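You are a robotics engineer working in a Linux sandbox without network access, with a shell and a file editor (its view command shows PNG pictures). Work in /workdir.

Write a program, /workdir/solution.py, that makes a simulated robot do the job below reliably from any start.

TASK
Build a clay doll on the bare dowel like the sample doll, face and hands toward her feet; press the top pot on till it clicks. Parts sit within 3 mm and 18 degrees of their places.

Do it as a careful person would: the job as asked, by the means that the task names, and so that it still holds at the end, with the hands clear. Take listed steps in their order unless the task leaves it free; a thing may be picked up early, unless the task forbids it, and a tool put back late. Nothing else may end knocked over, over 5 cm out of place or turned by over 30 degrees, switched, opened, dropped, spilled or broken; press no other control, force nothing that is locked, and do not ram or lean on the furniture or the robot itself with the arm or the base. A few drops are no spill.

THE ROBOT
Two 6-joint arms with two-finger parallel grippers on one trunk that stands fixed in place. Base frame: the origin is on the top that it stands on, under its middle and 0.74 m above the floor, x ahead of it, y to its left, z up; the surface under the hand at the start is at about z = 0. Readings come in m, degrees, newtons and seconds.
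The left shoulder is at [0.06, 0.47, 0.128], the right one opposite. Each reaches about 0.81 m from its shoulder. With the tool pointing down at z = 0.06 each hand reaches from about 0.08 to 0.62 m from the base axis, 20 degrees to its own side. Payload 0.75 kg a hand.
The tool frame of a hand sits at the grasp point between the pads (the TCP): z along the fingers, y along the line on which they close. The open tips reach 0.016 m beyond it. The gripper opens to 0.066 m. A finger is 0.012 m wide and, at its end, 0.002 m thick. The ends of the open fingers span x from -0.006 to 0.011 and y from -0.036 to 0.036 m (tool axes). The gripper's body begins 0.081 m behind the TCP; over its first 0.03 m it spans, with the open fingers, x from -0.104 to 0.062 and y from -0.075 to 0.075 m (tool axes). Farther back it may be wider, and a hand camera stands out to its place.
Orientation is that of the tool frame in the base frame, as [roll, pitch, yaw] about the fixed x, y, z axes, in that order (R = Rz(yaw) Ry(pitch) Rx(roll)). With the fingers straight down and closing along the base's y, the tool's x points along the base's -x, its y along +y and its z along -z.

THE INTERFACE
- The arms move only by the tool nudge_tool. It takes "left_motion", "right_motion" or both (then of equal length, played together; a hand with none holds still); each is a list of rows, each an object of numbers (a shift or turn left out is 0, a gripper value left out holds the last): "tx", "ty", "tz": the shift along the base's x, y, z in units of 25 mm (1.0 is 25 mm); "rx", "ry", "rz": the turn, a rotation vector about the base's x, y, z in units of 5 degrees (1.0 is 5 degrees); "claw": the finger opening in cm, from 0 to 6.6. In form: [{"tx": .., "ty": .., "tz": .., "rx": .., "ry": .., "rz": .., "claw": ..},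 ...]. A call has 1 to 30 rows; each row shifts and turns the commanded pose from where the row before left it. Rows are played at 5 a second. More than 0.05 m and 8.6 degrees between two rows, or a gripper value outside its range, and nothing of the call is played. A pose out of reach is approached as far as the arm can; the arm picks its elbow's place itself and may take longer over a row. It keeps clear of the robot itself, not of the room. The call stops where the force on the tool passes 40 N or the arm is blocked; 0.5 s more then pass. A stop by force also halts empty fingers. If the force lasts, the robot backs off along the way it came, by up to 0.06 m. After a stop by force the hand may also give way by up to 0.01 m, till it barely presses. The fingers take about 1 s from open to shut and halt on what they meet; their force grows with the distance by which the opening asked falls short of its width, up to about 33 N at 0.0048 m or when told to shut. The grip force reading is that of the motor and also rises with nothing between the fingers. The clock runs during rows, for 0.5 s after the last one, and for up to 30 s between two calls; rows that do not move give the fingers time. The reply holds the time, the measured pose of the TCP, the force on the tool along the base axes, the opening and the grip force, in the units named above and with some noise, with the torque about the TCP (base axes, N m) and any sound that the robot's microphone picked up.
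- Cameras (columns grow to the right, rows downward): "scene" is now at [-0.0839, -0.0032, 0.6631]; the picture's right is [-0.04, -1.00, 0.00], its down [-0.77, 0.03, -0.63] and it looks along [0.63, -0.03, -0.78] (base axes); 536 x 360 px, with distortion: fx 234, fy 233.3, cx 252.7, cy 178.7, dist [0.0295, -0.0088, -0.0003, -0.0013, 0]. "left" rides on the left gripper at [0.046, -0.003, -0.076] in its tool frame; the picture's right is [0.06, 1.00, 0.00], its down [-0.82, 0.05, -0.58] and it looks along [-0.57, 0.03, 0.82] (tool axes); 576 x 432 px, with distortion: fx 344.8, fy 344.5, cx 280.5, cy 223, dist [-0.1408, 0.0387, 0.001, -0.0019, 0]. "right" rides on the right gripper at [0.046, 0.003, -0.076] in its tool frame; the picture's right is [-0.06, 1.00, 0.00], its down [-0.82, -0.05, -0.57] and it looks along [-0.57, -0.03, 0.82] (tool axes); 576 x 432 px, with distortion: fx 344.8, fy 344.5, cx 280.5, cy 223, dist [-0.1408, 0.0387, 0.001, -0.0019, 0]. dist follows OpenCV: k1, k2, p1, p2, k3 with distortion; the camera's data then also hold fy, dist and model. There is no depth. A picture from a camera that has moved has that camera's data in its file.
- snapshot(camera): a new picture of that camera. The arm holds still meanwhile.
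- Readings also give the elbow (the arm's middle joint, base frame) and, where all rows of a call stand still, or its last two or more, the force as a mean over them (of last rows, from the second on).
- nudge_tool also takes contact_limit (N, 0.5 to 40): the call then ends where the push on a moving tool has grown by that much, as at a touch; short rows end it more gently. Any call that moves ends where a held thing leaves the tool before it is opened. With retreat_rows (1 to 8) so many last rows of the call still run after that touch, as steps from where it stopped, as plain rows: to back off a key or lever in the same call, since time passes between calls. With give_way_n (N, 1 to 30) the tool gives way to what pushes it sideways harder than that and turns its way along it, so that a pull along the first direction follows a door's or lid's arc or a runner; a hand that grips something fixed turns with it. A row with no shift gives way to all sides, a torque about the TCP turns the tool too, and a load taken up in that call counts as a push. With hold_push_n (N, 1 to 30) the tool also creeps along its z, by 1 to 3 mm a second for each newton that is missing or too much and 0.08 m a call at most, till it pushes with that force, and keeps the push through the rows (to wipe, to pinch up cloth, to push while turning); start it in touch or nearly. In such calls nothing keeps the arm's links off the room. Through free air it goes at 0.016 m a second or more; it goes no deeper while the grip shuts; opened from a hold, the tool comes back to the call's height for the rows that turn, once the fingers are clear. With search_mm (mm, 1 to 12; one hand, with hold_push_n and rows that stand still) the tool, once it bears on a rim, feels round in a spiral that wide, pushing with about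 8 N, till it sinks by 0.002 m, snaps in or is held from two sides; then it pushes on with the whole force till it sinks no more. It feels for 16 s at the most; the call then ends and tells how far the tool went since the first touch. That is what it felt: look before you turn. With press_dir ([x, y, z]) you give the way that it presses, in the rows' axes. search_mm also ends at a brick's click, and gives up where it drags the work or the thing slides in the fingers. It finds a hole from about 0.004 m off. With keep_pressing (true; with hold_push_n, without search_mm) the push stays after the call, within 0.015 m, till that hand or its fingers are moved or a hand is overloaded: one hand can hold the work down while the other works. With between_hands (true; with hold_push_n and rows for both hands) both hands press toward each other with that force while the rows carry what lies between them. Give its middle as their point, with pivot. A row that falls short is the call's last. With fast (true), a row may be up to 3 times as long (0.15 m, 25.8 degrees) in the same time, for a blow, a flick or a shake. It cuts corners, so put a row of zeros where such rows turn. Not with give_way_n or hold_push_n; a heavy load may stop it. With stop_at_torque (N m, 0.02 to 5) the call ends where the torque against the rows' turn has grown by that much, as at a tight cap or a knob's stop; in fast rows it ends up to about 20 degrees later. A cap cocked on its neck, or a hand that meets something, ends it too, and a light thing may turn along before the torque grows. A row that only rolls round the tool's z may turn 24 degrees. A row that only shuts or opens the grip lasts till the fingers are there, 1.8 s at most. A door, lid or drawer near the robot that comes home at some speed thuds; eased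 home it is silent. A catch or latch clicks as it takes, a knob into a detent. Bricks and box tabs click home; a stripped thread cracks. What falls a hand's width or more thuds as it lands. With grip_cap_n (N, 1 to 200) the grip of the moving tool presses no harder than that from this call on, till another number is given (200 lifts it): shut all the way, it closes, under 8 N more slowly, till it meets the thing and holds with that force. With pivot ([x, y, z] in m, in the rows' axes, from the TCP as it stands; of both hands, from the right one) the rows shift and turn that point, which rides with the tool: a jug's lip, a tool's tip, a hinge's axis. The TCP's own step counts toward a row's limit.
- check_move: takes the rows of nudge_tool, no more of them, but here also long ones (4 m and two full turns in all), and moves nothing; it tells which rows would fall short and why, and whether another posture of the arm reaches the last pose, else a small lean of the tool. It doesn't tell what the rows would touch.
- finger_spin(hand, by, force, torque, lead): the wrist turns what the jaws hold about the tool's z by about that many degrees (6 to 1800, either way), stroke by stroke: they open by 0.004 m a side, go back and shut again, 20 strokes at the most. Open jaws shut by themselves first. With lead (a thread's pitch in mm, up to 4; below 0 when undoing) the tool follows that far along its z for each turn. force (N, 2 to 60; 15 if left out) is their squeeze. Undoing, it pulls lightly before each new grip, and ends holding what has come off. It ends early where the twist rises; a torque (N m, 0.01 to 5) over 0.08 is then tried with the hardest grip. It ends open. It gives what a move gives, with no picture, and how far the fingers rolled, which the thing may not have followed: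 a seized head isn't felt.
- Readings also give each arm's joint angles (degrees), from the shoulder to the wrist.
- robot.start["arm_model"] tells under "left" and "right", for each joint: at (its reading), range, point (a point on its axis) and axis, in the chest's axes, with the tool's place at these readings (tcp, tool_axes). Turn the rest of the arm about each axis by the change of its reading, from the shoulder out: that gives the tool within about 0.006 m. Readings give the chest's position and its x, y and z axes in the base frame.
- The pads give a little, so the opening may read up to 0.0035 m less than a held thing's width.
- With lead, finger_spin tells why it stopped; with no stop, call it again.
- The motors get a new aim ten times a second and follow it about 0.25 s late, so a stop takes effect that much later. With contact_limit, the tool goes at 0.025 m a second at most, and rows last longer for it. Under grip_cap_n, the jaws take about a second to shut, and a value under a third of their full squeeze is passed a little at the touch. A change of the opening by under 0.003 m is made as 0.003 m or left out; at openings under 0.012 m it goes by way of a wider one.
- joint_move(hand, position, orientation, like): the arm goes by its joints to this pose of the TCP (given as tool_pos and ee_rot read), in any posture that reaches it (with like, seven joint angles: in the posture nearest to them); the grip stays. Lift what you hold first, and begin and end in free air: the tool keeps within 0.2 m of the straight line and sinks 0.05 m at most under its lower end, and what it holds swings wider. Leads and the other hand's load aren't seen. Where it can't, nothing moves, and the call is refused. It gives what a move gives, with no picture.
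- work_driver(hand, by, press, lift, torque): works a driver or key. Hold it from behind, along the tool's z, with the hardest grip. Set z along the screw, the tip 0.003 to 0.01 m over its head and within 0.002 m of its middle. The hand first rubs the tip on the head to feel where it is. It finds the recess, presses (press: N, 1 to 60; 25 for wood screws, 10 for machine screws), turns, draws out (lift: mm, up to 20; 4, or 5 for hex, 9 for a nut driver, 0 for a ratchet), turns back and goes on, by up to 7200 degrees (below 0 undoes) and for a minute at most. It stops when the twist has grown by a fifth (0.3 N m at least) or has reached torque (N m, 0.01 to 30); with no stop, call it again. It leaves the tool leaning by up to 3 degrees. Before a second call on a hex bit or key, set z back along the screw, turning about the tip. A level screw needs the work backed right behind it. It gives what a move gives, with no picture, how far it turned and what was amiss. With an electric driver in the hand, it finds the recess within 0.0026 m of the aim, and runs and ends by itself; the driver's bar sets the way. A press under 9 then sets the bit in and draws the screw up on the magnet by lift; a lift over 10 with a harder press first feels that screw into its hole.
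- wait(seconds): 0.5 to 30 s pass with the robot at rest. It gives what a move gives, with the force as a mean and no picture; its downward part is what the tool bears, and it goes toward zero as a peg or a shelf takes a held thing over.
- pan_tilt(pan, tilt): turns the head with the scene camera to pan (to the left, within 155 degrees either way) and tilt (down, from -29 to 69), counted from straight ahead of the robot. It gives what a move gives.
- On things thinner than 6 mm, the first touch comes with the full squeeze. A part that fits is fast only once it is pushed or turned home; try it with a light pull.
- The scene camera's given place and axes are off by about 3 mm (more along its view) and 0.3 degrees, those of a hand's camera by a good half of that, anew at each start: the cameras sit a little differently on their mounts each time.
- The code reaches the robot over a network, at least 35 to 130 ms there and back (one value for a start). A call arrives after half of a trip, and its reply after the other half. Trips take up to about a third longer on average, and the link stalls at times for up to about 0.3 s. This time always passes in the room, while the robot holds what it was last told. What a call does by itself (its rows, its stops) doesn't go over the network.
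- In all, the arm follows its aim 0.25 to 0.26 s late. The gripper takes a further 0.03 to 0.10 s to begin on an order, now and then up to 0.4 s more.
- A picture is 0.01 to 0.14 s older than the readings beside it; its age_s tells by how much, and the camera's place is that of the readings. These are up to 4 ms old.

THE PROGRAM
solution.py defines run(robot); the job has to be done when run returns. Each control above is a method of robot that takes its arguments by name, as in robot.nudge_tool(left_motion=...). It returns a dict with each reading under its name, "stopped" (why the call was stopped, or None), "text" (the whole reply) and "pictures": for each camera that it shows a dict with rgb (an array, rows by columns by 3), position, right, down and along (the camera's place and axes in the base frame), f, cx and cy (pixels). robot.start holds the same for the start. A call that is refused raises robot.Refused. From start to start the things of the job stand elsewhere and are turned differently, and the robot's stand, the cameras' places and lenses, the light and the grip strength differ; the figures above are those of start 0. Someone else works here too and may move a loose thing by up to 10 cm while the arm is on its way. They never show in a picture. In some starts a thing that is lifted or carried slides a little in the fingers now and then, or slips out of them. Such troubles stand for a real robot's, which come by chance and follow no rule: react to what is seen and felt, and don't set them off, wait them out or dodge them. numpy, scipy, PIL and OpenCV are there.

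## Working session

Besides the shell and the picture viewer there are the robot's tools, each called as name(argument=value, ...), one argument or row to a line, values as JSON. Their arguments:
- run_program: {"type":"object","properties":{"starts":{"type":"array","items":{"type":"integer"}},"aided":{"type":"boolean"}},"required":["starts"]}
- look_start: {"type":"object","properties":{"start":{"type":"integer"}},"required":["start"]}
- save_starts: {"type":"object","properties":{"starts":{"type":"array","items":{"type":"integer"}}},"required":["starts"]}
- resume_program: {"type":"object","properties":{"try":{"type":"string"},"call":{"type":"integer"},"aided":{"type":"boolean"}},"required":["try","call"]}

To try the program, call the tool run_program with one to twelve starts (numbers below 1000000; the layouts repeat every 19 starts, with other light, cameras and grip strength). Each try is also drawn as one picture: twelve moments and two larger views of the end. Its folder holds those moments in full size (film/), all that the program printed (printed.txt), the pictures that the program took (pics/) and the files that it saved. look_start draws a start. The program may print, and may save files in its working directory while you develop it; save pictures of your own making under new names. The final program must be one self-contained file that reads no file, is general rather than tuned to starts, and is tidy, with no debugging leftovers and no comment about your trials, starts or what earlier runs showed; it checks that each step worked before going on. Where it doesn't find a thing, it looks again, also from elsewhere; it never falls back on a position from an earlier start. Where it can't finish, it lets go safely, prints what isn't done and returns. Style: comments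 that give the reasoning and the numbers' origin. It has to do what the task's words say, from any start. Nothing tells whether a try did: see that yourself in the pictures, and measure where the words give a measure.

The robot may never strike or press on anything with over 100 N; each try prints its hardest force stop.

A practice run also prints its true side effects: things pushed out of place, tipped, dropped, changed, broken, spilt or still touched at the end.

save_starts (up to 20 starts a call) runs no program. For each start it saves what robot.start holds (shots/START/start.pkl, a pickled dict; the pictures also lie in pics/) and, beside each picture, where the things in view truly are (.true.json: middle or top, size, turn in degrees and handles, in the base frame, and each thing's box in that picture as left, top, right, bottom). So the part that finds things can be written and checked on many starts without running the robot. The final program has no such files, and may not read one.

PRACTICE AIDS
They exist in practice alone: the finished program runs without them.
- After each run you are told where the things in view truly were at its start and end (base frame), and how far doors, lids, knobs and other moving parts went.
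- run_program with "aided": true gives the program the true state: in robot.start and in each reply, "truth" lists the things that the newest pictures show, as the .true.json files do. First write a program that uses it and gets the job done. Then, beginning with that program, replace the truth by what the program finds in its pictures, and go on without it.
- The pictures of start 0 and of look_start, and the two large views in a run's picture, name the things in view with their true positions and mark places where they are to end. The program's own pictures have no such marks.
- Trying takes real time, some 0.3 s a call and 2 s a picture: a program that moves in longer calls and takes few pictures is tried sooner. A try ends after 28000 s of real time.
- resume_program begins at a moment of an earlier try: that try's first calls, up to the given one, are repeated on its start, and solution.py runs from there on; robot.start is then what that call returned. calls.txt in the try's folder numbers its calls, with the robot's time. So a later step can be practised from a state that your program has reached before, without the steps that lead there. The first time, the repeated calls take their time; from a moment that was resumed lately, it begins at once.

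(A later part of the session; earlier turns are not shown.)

View /tmp/m0.png

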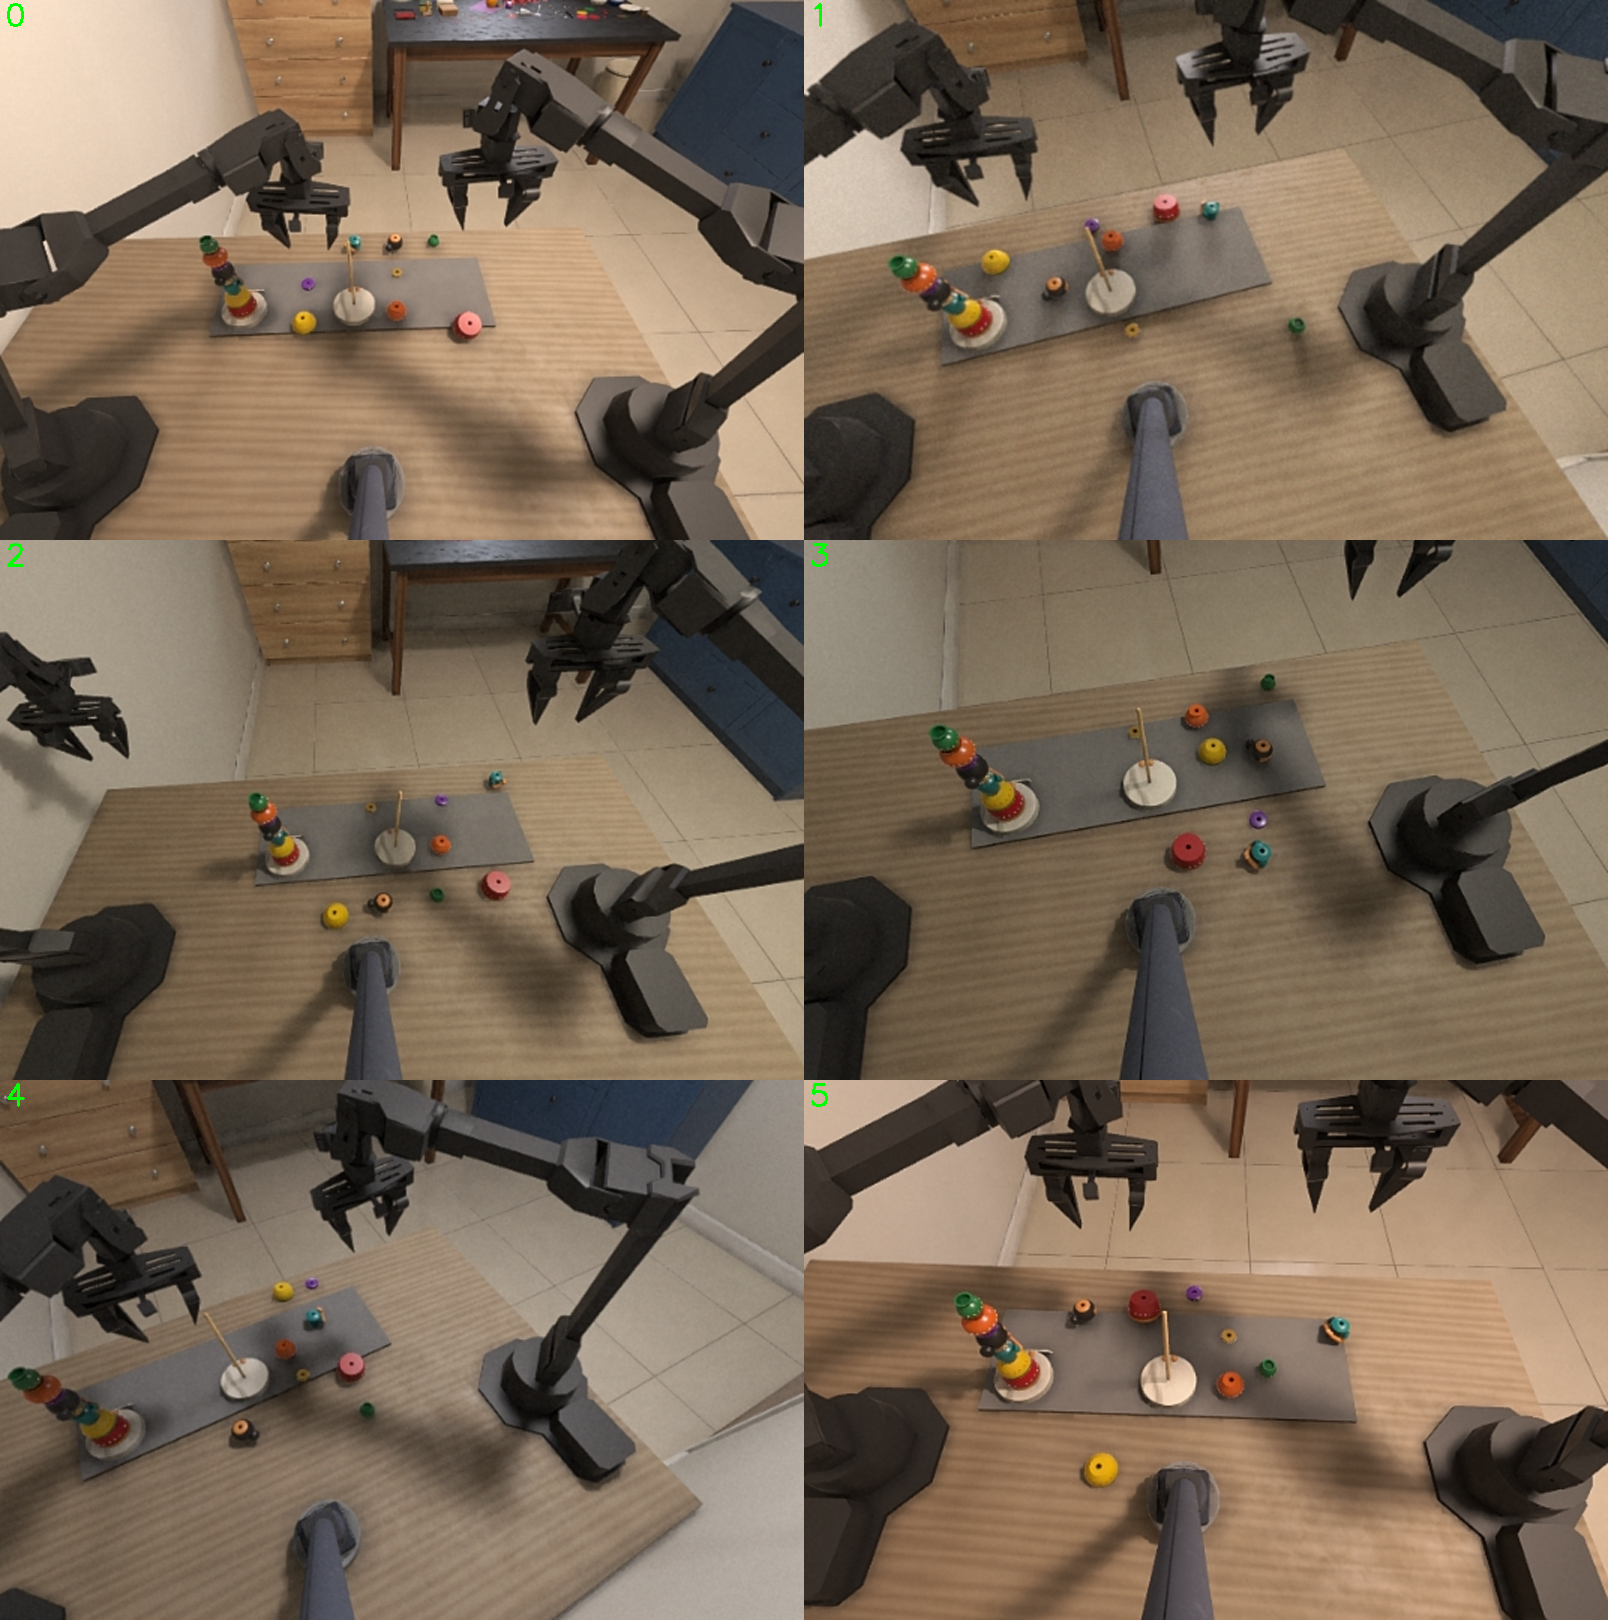

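View /tmp/m6.png

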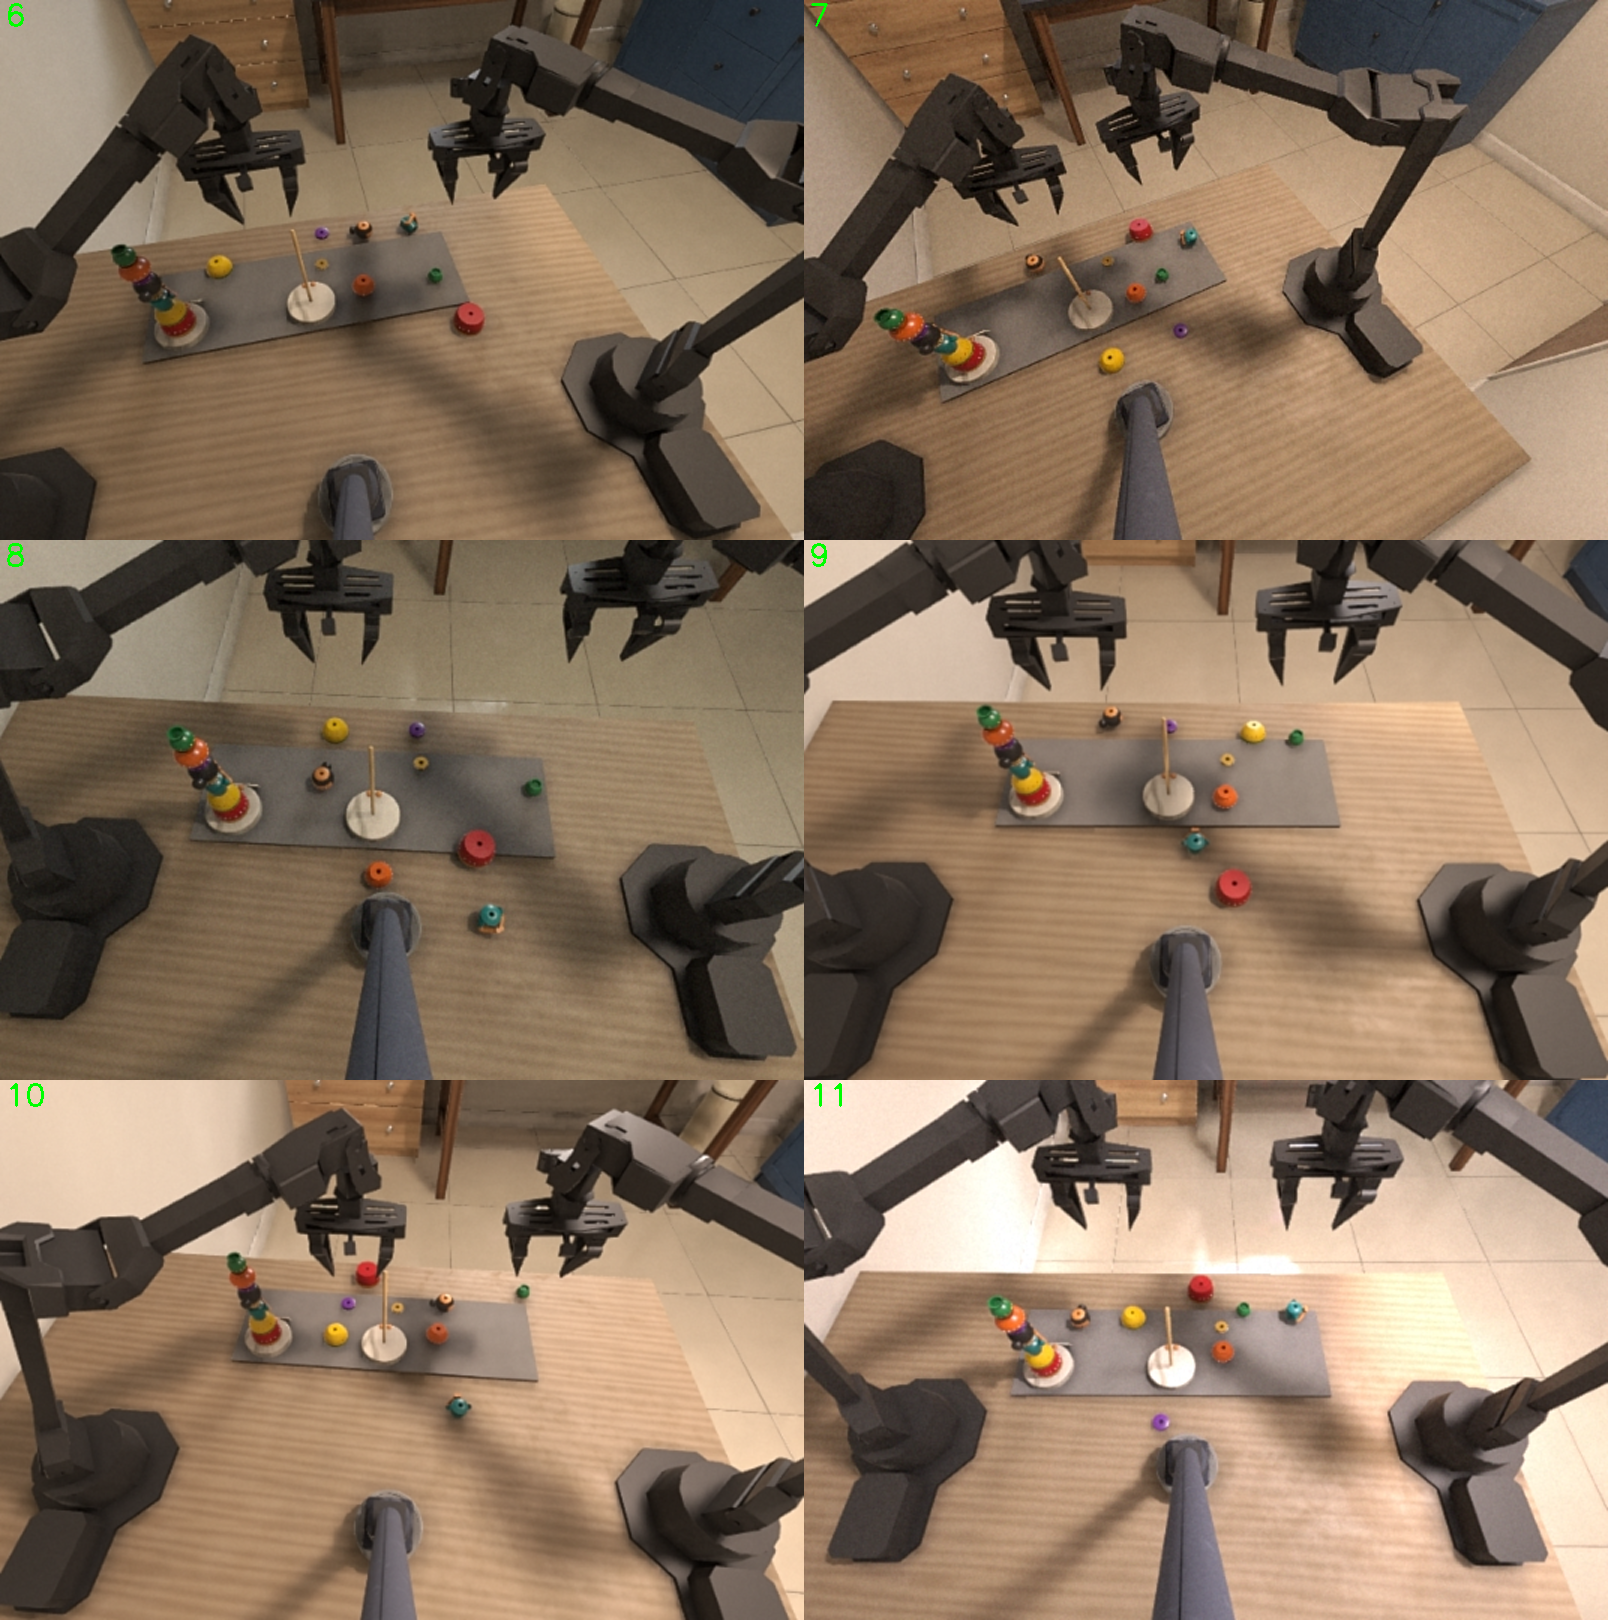

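View /tmp/m12.png

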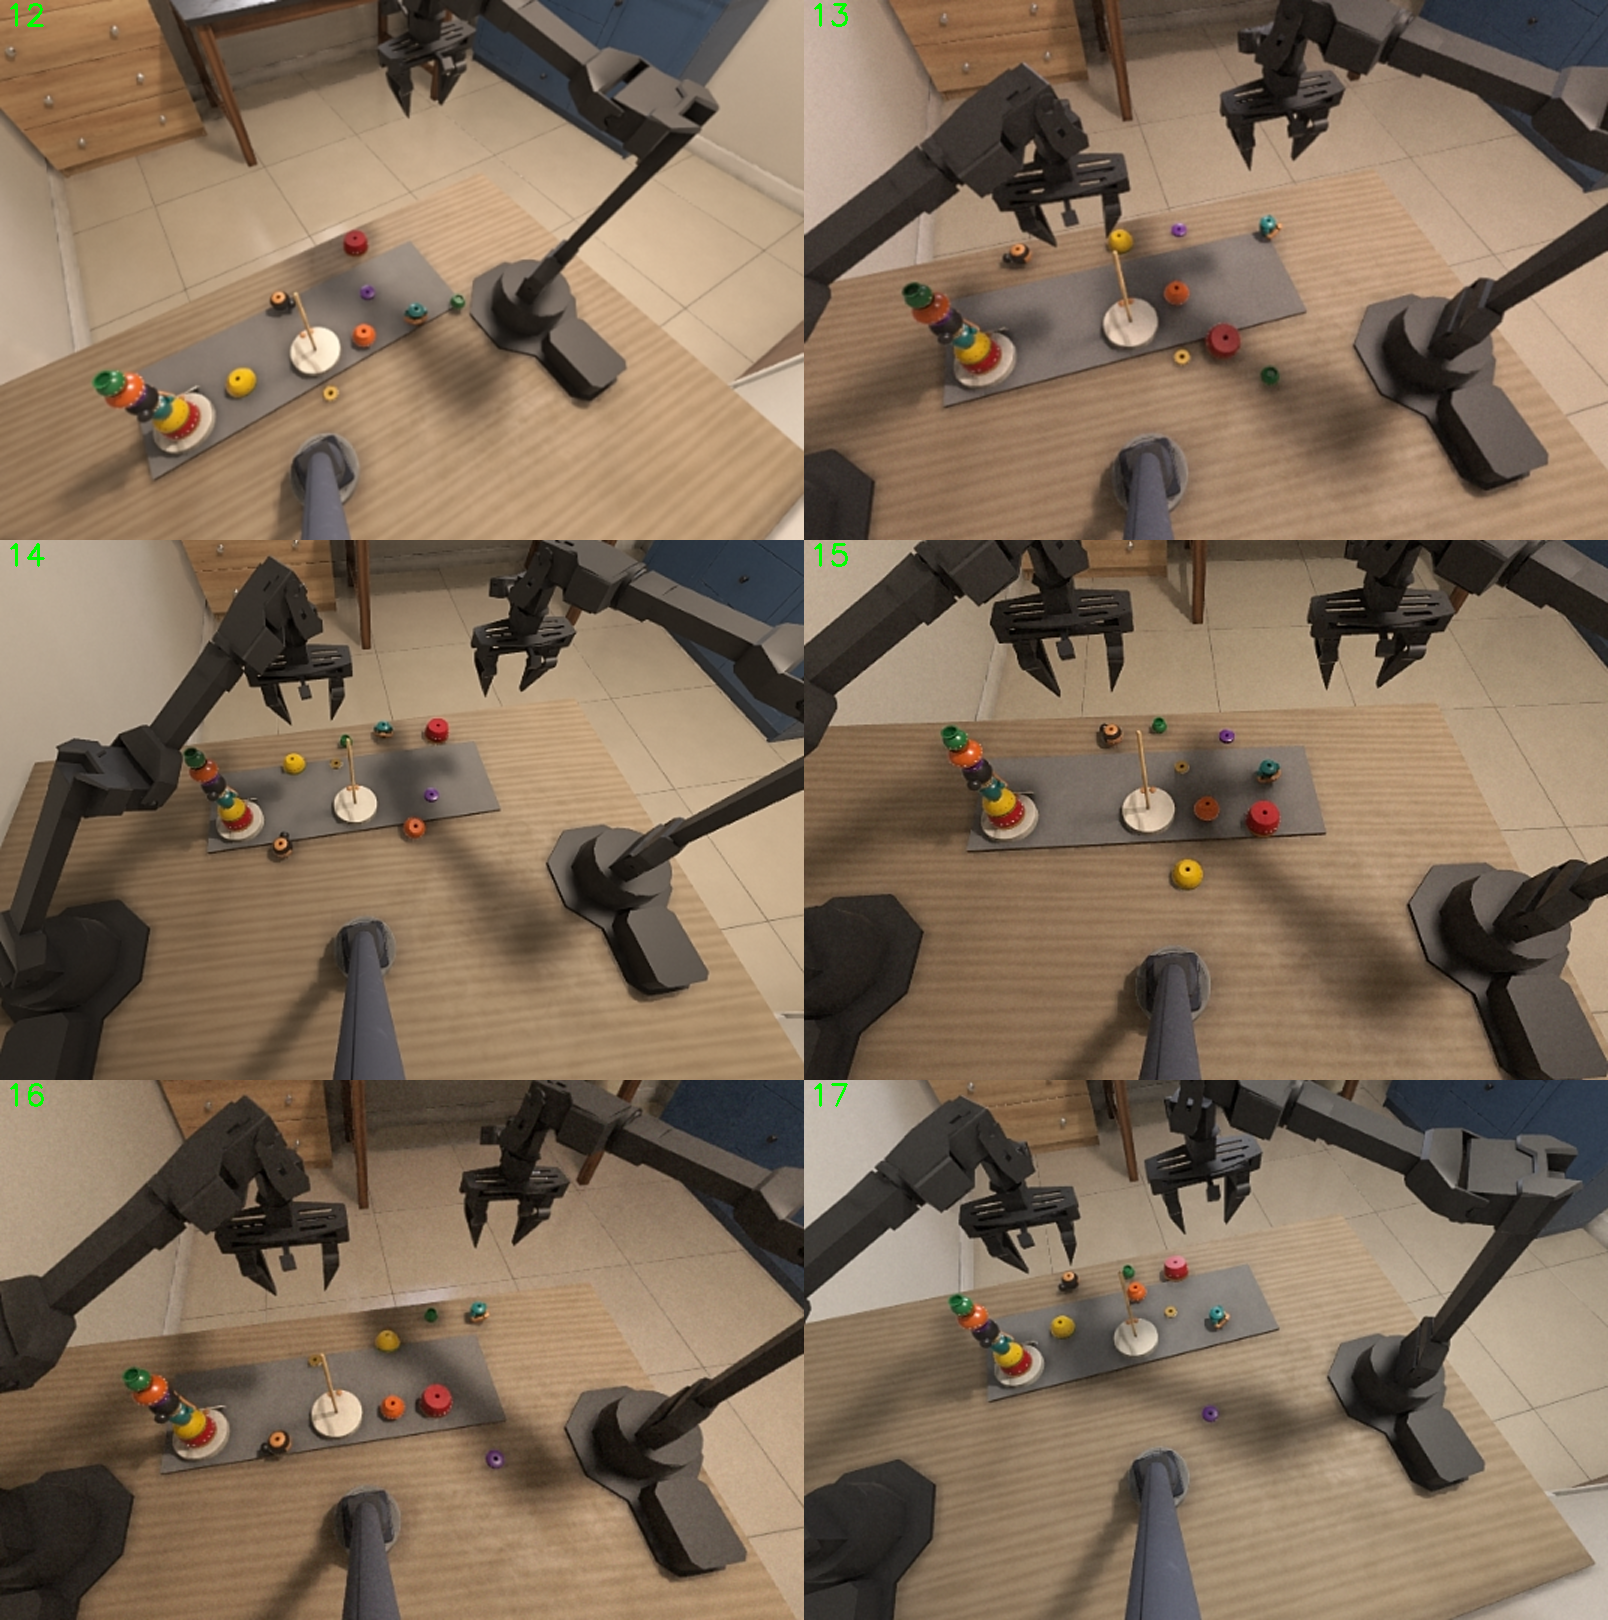

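```bash
cd /workdir; mkdir -p dev; cat > dev/base0.py <<'E'
import numpy as np, pickle, time, cv2
from scipy.spatial.transform import Rotation as Rot
np.set_printoptions(precision=4, suppress=True, linewidth=200)
def rpy(v): return Rot.from_euler('xyz', v, degrees=True).as_matrix()
def toolR(heading, pitch):
    """heading: azimuth the fingers lean toward; pitch: degrees below the horizontal"""
    h, p = np.radians(heading), np.radians(pitch)
    z = np.array([np.cos(h)*np.cos(p), np.sin(h)*np.cos(p), -np.sin(p)])
    y = np.array([-np.sin(h), np.cos(h), 0])
    return np.column_stack([np.cross(y, z), y, z])
class Arm:
    def __init__(s, robot, side):
        s.r, s.side = robot, side
        s.take(robot.start)
    def take(s, d):
        s.d = d
        s.p = np.array(d[s.side+'_tool_pos']); s.R = rpy(d[s.side+'_ee_rot'])
    def rows(s, p, R, step=0.03, turn=6.0, claw=None):
        dp = np.array(p)-s.p
        dr = Rot.from_matrix(R@s.R.T).as_rotvec(degrees=True)
        n = int(max(1, np.ceil(np.linalg.norm(dp)/step), np.ceil(np.linalg.norm(dr)/turn)))
        row = dict(zip(['tx','ty','tz','rx','ry','rz'], [float(v) for v in list(dp/n/0.025)+list(dr/n/5)]))
        if claw is not None: row['claw'] = claw
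        return [dict(row) for _ in range(n)]
    def nudge(s, rows, **k):
        for i in range(0, len(rows), 30):
            d = s.r.nudge_tool(**{s.side+'_motion': rows[i:i+30]}, **k)
            s.take(d)
            if d['stopped']: print('STOP', d['stopped']); break
        return d
    def go(s, p, R, **k):
        d = s.nudge(s.rows(p, R, **k))
        print(s.side, 't', d['time'], 'err', (s.p-p)*1000, Rot.from_matrix(s.R@R.T).as_rotvec(degrees=True), 'F', d[s.side+'_contact_force'], 'q', d[s.side+'_joint angles'], list(d['pictures']))
        return d
E
cat dev/base0.py > solution.py; cat >> solution.py <<'E'
def run(robot):
    L, Rr = Arm(robot,'left'), Arm(robot,'right')
    T = {t['name']: t for t in robot.start['truth']} if isinstance(robot.start['truth'], list) else None
    print(robot.start['truth'])
    log=[]
    def snap(cam):
        d = robot.snapshot(camera=cam); log.append(d); return d
    d=L.go([0.34,0.10,0.35], toolR(0,90)); print(d['text']); print(d.keys())
    d=L.nudge([{}]*2); print(d['text'])
    d=L.nudge([{}]*2); print(d['text'])
    L.go([0.34,0.40,0.35], toolR(0,90))
    d=snap('left'); print(d['text']); print(d.keys())
    # sample doll from behind and the side
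    L.go([0.20,0.42,0.33], toolR(-50,60)); snap('left')
    L.go([0.22,0.42,0.20], toolR(-50,40)); snap('left')
    L.go([0.25,0.38,0.10], toolR(-50,40)); snap('left')
    L.go([0.25,0.45,0.33], toolR(-50,60))
    L.go([0.47,0.42,0.30], toolR(-130,70)); snap('left')
    L.go([0.47,0.40,0.18], toolR(-130,60)); snap('left')
    L.go([0.47,0.45,0.33], toolR(-90,80))
    for n in ['doll skirt','large water pot','doll necklace','doll head','small water pot','doll bodice']:
        c=np.array(T[n]['centre'])
        for pitch in (90,50):
            R=toolR(45,pitch)
            Rr.go(c-R[:,2]*0.045+[0,0,0.01], R); snap('right')
        Rr.go(c+[0,-0.03,0.12], toolR(45,90))
    pickle.dump(log, open('log.pkl','wb'))
E
```

```text
(no output)
```

run_program(
  starts=[0],
  aided=true,
)

```text
start 0: the program ran to its end; ended at 58 s after 47 calls; force stops 0; side effects: none; picture: runs/003_start0/film.png
truly, at the start (base frame, m): doll skirt middle [0.274, -0.205, 0.025], turned -47.0 degrees; doll frill middle [0.297, 0.135, 0.023], turned 88.0 degrees; doll bodice middle [0.517, 0.035, 0.018], turned -155.0 degrees; doll necklace middle [0.425, -0.07, 0.014], turned 90.0 degrees; doll head middle [0.515, -0.067, 0.018], turned 49.0 degrees; pot pad middle [0.4, 0.136, 0.014], turned 106.0 degrees; large water pot middle [0.315, -0.06, 0.025], turned 28.0 degrees; small water pot middle [0.526, -0.17, 0.013], turned 158.0 degrees; doll stand middle [0.335, 0.03, 0.115], turned 90.0 degrees; sample doll middle [0.337, 0.265, 0.122], turned 90.0 degrees; narrow project board middle [0.375, 0.03, 0.005], turned 90.0 degrees
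truly, at the end (base frame, m): doll skirt middle [0.274, -0.205, 0.025], turned -47.0 degrees; doll frill middle [0.297, 0.135, 0.023], turned 88.0 degrees; doll bodice middle [0.517, 0.035, 0.018], turned -155.0 degrees; doll necklace middle [0.425, -0.07, 0.014], turned 90.0 degrees; doll head middle [0.515, -0.067, 0.018], turned 49.0 degrees; pot pad middle [0.4, 0.136, 0.014], turned 106.0 degrees; large water pot middle [0.315, -0.06, 0.025], turned 28.0 degrees; small water pot middle [0.526, -0.17, 0.013], turned 158.0 degrees; narrow project board middle [0.375, 0.03, 0.005], turned 90.0 degrees; doll stand middle [0.335, 0.03, 0.115], turned 90.0 degrees; sample doll middle [0.337, 0.265, 0.122], turned 90.0 degrees
 -128.5] []
left t 22.3 err [  3.9  -4.4 -12.8] [-0.3855  1.2839 -1.5302] F [-1.5, -0.2, -5.1] q [-1.6, 16.5, 0.0, 51.0, 11.2, 114.0, -88.6] []
right t 24.5 err [ 1.  -1.7  7.1] [ 0.8504  0.4206 -0.4976] F [0.5, 1.2, 2.7] q [50.3, 2.5, 0.0, 115.0, 0.9, 62.2, 5.3] []
right t 26.7 err [-1.3466 -1.1466 -3.772 ] [-0.6018  0.3892 -0.7276] F [3.7, 4.6, -0.2] q [56.9, -16.1, 0.0, 151.2, -52.0, 10.2, 61.2] []
right t 28.9 err [-6.5  0.6 -1.7] [0.6343 0.2182 1.1016] F [-5.3, -3.6, -2.4] q [48.2, -6.3, 0.0, 113.7, 0.6, 72.2, 1.8] []
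right t 31.0 err [ 4.3 -5.5 -1.8] [-0.6362  0.2127 -0.0984] F [-4.8, -8.1, -0.3] q [57.4, 28.4, 0.0, 78.1, -0.1, 74.1, 12.5] []
right t 33.1 err [ 3.9534  3.1534 -3.772 ] [-0.2657  0.159  -0.5641] F [5.1, 6.3, -2.2] q [64.1, 9.6, 0.0, 120.8, -47.7, 17.0, 61.7] []
right t 35.2 err [-4.5  1.9  2.2] [ 1.0613 -0.3517  0.2044] F [-5.7, -6.3, -1.6] q [56.6, 19.5, 0.0, 78.9, 0.3, 80.6, 11.3] []
right t 36.8 err [-2.7 -0.7 -1.8] [-0.4236  0.7075 -0.1014] F [-8.2, -9.7, -1.7] q [47.7, 42.1, 0.0, 56.3, 0.3, 82.4, 2.7] []
right t 39.0 err [ 5.5534 -1.1466 -4.572 ] [-0.7291  0.4022 -0.1912] F [6.1, 6.1, -2.5] q [48.1, 18.7, 0.0, 109.2, -9.7, 13.2, 11.8] []
right t 41.1 err [-4.1  3.   4.9] [ 1.2735 -0.4221  0.2063] F [-8.6, -8.4, -2.2] q [45.7, 33.5, 0.0, 57.9, 0.6, 87.5, 0.4] []
right t 42.5 err [-22.3 -11.8  14.4] [ 0.0006  0.1414 -0.5001] F [-6.8, -6.8, -0.3] q [42.1, 60.7, 0.0, 16.8, 0.1, 102.6, -2.5] []
right t 44.7 err [-1.1466  4.1534 -9.172 ] [-0.8905  0.664   0.4729] F [7.5, 7.8, -2.6] q [40.7, 29.0, 0.0, 91.6, 8.2, 20.9, -11.5] []
right t 46.9 err [ 1.3 -1.8 -2.6] [ 4.1081 -3.9527  0.2048] F [-9.2, -7.0, -1.3] q [38.9, 55.4, 0.0, 18.3, 0.7, 100.7, -6.2] []
right t 48.5 err [-4.3  1.3 -7.6] [-0.3519  0.6373 -0.3012] F [13.6, 9.6, -1.3] q [33.1, 45.7, 0.0, 51.1, 0.0, 84.1, -11.7] []
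right t 50.6 err [-0.4466  3.3534  5.428 ] [ 0.0172 -0.1248  0.5357] F [7.9, 5.5, -2.7] q [28.3, 20.0, 0.0, 105.4, 35.3, 19.1, -47.2] []
right t 52.8 err [ 2.8 -6.1  5.4] [ 0.2799 -0.8495 -0.4028] F [-12.0, -7.3, -2.9] q [29.4, 39.0, 0.0, 48.2, -0.2, 91.9, -15.2] []
right t 54.2 err [   4.7 -157.6   42.4] [ 0.     -0.8485 -0.0031] F [-7.2, -6.1, -1.3] q [37.1, 58.0, 0.0, 16.8, -0.5, 104.5, -8.1] []
right t 56.3 err [  3.8534  -4.1466 -11.772 ] [-0.9011  0.7962 -0.3635] F [7.7, 7.1, -1.6] q [48.2, 42.1, 0.0, 68.2, -4.5, 31.0, 6.5] []
right t 58.2 err [ -8.8   3.7 -39. ] [ 14.7844 -14.9139  -0.4944] F [-6.2, -6.9, 0.1] q [47.2, 60.9, 0.0, 16.9, -0.9, 81.2, 2.6] []
```

```bash
cd /workdir/runs/003_start0; ls . pics film; head -c 7000 printed.txt | cut -c1-1200 | tail -n +2; head -20 calls.txt | cut -c1-200
```

```text
.:
calls.txt
film
film.png
log.pkl
pics
printed.txt
solution.py

film:
00_0s.png
01_6s.png
02_12s.png
03_18s.png
04_24s.png
05_31s.png
06_31s.png
07_37s.png
08_43s.png
09_49s.png
10_54s.png
11_58s.png

pics:
000_left.json
000_left.png
000_right.json
000_right.png
000_scene.json
000_scene.png
006_left.json
006_left.png
008_left.json
008_left.png
010_left.json
010_left.png
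013_left.json
013_left.png
017_left.json
017_left.png
019_left.json
019_left.png
023_right.json
023_right.png
025_right.json
025_right.png
029_right.json
029_right.png
031_right.json
031_right.png
035_right.json
035_right.png
037_right.json
037_right.png
041_right.json
041_right.png
043_right.json
043_right.png
047_right.json
047_right.png
049_right.json
049_right.png
053_right.json
053_right.png
055_right.json
055_right.png
left t 1.4 err [ -0.8  -1.2 -35.7] [ 0.2003  0.1997 -0.2003] F [-4.4, 6.5, -3.8] q [53.0, 35.6, 0.0, 18.3, 0.1, 126.4, 52.9] []
time: 1.4
left_tool_pos: [0.3392, 0.0988, 0.3143]
left_ee_rot: [179.8, -0.2, 179.8]
left_contact_force: [-4.4, 6.5, -3.8]
left_torque: [-0.06, 0.02, -0.05]
left_grip_width: 0.066
left_gripper_force: 0.1
left_joint angles: [53.0, 35.6, 0.0, 18.3, 0.1, 126.4, 52.9]
left_elbow: [0.1942, 0.292, 0.3372]
left hand out of reach, approached as far as the arm can: row 4 (row 4: joint 5 at its end (1 is at the shoulder); short by 0.012 m and 0.0 degrees)
right_tool_pos: [0.3078, -0.1737, 0.29]
right_ee_rot: [-179.2, -0.7, -179.8]
right_contact_force: [-0.8, -0.6, -0.2]
right_torque: [0.01, -0.07, -0.02]
right_grip_width: 0.066
right_gripper_force: 0.0
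right_joint angles: [50.1, 7.6, 0.0, 68.4, 0.1, 105.0, 49.9]
right_elbow: [0.1229, -0.3941, 0.4169]
left joints allow a turn about the tool's z of: [220.0, -120.0]
chest position: [0.0001, -0.0001, 0.128]
chest axes: [[1.0, 0.0, 0.0], [0.0, 1.0, 0.0], [0.0, 0.0, 1.0]]
head pan, tilt: [-2.4, 50.8]
dict_keys(['stopped', 'text', 'time', 'left_tool_pos', 'left_ee_rot', 'left_contact_force', 'left_torque', 'left_grip_width', 'left_gripper_force', 'left_joint angles', 'left_elbow', 'left hand out of reach, approached as far as the arm can', 'right_tool_pos', 'right_ee_rot', 'right_contact_force', 'right_torque', 'right_grip_width', 'right_gripper_force', 'right_joint angles', 'right_elbow', "left joints allow a turn about the tool's z of", 'chest position', 'chest axes', 'head pan, tilt', 'truth', 'pictures'])
time: 2.4
left_tool_pos: [0.3394, 0.0989, 0.3145]
left_ee_rot: [179.8, -0.2, 179.9]
left_contact_force: [-5.6, 6.1, -4.1]
left_mean force: [-4.75, 6.5, -4.6]
left_torque: [-0.08, -0.04, -0.05]
left_grip_width: 0.066
left_gripper_force: 0.1
left_joint angles: [53.0, 35.6, 0.0, 18.2, 0.1, 126.4, 52.9]
left_elbow: [0.1942, 0.292, 0.3372]
right_tool_pos: [0.3078, -0.1737, 0.29]
right_ee_rot: [-179.2, -0.7, -179.8]
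right_contact_force: [-0.1, -0.7, -0.9]
right_mean force: [-0.93, -0.29, -0.52]
right_torque: [-0.02, -0.06, -0.08]
right_grip_width: 0.066
right_gripper_force: 0.1
right_joint angles: [50.1, 7.6, 0.0, 68.4, 0.1, 105.0, 49.9]
right_elbow: [0.1229, -0.3941, 0.4169]
left joints allow a turn about the tool's z of: [220.0, -120.0]
chest position: [0.0001, -0.0001, 0.128]
chest axes: [[1.0, 0.0, 0.0], [0.0, 1.0, 0.0], [0.0, 0.0, 1.0]]
head pan, tilt: [-2.4, 50.8]
time: 3.4
left_tool_pos: [0.3394, 0.0988, 0.3145]
left_ee_rot: [179.8, -0.1, 179.9]
left_contact_force: [-4.5, 6.9, -4.1]
left_mean force: [-4.69, 6.16, -4.42]
left_torque: [-0.11, -0.03, -0.04]
left_grip_width: 0.066
left_gripper_force: 0.1
left_joint angles: [53.0, 35.6, 0.0, 18.2, 0.1, 126.4, 52.9]
left_elbow: [0.1942, 0.292, 0.3372]
right_tool_pos: [0.3078, -0.1737, 0.29]
right_ee_rot: [-179.2, -0.7, -179.8]
right_contact_force: [0.0, -0.7, 0.2]
right_mean force: [-0.97, -0.3, -0.49]
right_torque: [-0.01, -0.03, -0.03]
right_grip_width: 0.066
right_gripper_force: 0.0
right_joint angles: [50.1, 7.6, 0.0, 68.4, 0.1, 105.0, 49.9]
right_elbow: [0.1229, -0.3941, 0.4169]
left joints allow a turn about the tool's z of: [220.0, -120.0]
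chest position: [0.0001, -0.0001, 0.128]
chest axes: [[1.0, 0.0, 0.0], [0.0, 1.0, 0.0], [0.0, 0.0, 1.0]]
head pan, tilt: [-2.4, 50.8]
left t 6.2 err [4.  2.6 2.9] [-0.6008  0.2984  0.3016] F [6.4, -2.9, 5.3] q [12.9, -8.0, 0.0, 74.6, 0.7, 113.6, 13.4] []
taken
dict_keys(['stopped', 'text', 'taken', 'truth', 'pictures'])
left t 8.9 err [-3.4  0.7  4.6] [-0.869  -0.0541 -0.2032] F [1.4, -1.0, 2.5] q [-22.6, -49.3, 0.0, 112.0, 30.5, 105.4, -61.3] []
left t 10.7 err [-2.6  0.   1.5] [ 0.4316  0.1058 -0.5709] F [0.9, -0.9, 4.3] q [-47.9, -54.3, 0.0, 148.2, 49.0, 93.8, -98.7] []
left t 12.2 err [ 0.2 -1.3  0.5] [-0.459  -0.3865  0.2   ] F [-0.1, 1.7, 4.0] q [-16.3, -42.3, 0.0, 165.0, 62.6, 52.7, -104.7] []
left t 14.7 err [ 1.4 -3.8 -8.5] [-0.4252  0.6613 -0.3493] F [-1.3, -1.9, -4.1] q [-22.7, -39.2, 0.0, 110.4, 29.0, 98.8, -65.9] []
left t 18.1 err [1.6 6.1 1.1] [-1.064   0.7529  1.2352] F [-10.1, 0.6, -6.6] q [-1.6, 24.3, 0.0, 44.1, 19.5, 124.1, -121.1] []
left t 19.8 err [-0.6  1.   4.6] [ 0.8986 -0.6404 -0.0492] F [0.6, -0.1, 2.6] q [-0.6, 23.0, 0.0, 71.1, 22.2, 104.5, -128.5] []
left t 22.3 err [  3.9  -4.4 -12.8] [-0.3855  1.2839 -1.5302] F [-1.5, -0.2, -5.1] q [-1.6, 16.5, 0.0, 51.0, 11.2, 114.0, -88.6] []
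right t 24.5 err [ 1.  -1.7  7.1] [ 0.8504  0.4206 -0.4976] F [0.5, 1.2, 2.7] q [50.3, 2.5, 0.0, 115.0, 0.9, 62.2, 5.3] []
right t 26.7 err [-1.3466 -1.1466 -3.772 ] [-0.6018  0.3892 -0.7276] F [3.7, 4.6, -0.2] q [56.9, -16.1, 0.0, 151.2, -52.0, 10.2, 61.2] []
right t 28.9 err [-6.5  0.6 -1.7] [0.6343 0.2182 1.1016] F [-5.3, -3.6, -2.4] q [48.2, -6.3, 0.0, 113.7, 0.6, 72.2, 1.8] []
right t 31.0 err [ 4.3 -5.5 -1.8] [-0.6362  0.2127 -0.0984] F [-4.8, -8.1, -0.3] q [57.4, 28.4, 0.0, 78.1, -0.1, 74.1, 12.5] []
right t 33.1 err [ 3.9534  3.1534 -3.772 ] [-0.2657  0.159  -0.5641] F [5.1, 6.3, -2.2] q [64.1, 9.6, 0.0, 120.8, -47.7, 17.0, 61.7] []
right t 35.2 err [-4.5  1.9  2.2] [ 1.0613 -0.3517  0.2044] F [-5.7, -6.3, -1.6] q [56.6, 19.5, 0.0, 78.9, 0.3, 80.6, 11.3] []
right t 36.8 err [-2.7 -0.7 -1.8] [-0.4236  0.7075 -0.1014] F [-8.2, -9.7, -1.7] q [47.7, 42.1, 0.0, 56.3, 0.3, 82.4, 2.7] []
right t 39.0 err [ 5.5534 -1.1466 -4.572 ] [-0.7291  0.4022 -0.1912] F [6.1, 6.1, -2.5
1 1.4 s nudge_tool
2 2.4 s nudge_tool
3 3.4 s nudge_tool
4 6.2 s nudge_tool
5 6.3 s snapshot
6 8.9 s nudge_tool
7 9.1 s snapshot
8 10.7 s nudge_tool
9 10.8 s snapshot
10 12.2 s nudge_tool
11 12.3 s snapshot
12 14.7 s nudge_tool
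13 18.1 s nudge_tool
14 18.2 s snapshot
15 19.8 s nudge_tool
16 19.9 s snapshot
17 22.3 s nudge_tool
18 24.5 s nudge_tool
19 24.6 s snapshot
20 26.7 s nudge_tool
```

View /workdir/runs/003_start0/film.png

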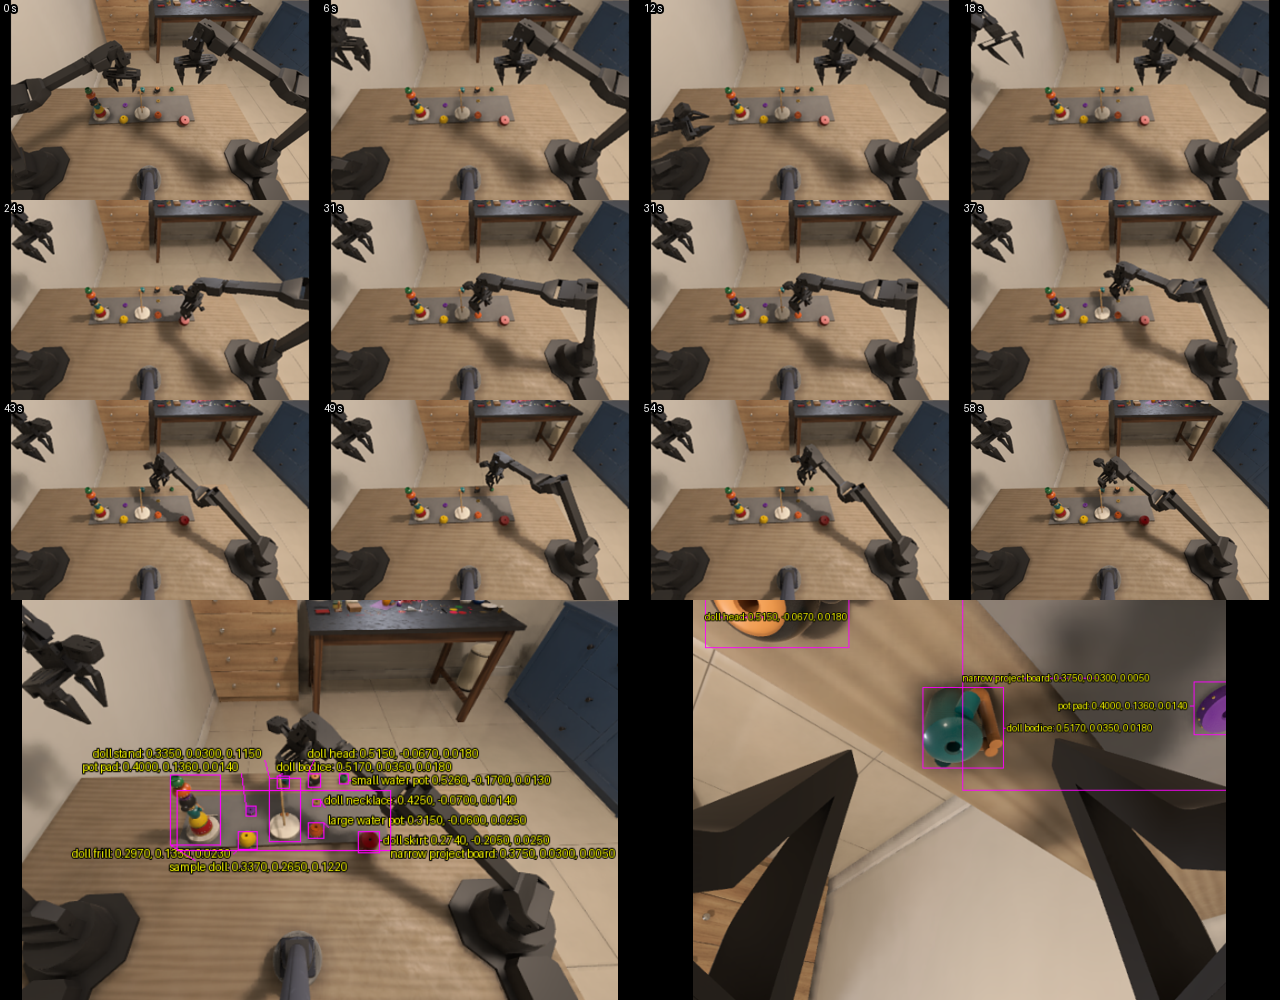

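```bash
cd /workdir; cat > dev/mont.py <<'E'
import sys,cv2,numpy as np,os
def montage(files,out,cols=3,scale=1.0,rot=False):
    ims=[]
    for f in files:
        im=cv2.imread(f) if isinstance(f,str) else f
        if rot: im=im[::-1,::-1].copy()
        if scale!=1: im=cv2.resize(im,None,fx=scale,fy=scale,interpolation=cv2.INTER_AREA if scale<1 else cv2.INTER_CUBIC)
        if isinstance(f,str): cv2.putText(im,os.path.basename(f)[:-4],(4,14),0,0.5,(0,255,0),1)
        ims.append(im)
    H=max(i.shape[0] for i in ims); W=max(i.shape[1] for i in ims)
    ims=[cv2.copyMakeBorder(i,0,H-i.shape[0],0,W-i.shape[1],cv2.BORDER_CONSTANT) for i in ims]
    while len(ims)%cols: ims.append(ims[0]*0)
    cv2.imwrite(out,np.vstack([np.hstack(ims[i:i+cols]) for i in range(0,len(ims),cols)]))
if __name__=='__main__':
    montage(sys.argv[4:],sys.argv[1],int(sys.argv[2]),float(sys.argv[3]))
E
cd runs/003_start0/pics; python3 /workdir/dev/mont.py /tmp/a.png 3 1 0{06,08,10,13,17,19}_left.png; python3 /workdir/dev/mont.py /tmp/b.png 3 1 0[2-5]?_right.png
```

```text
(no output)
```

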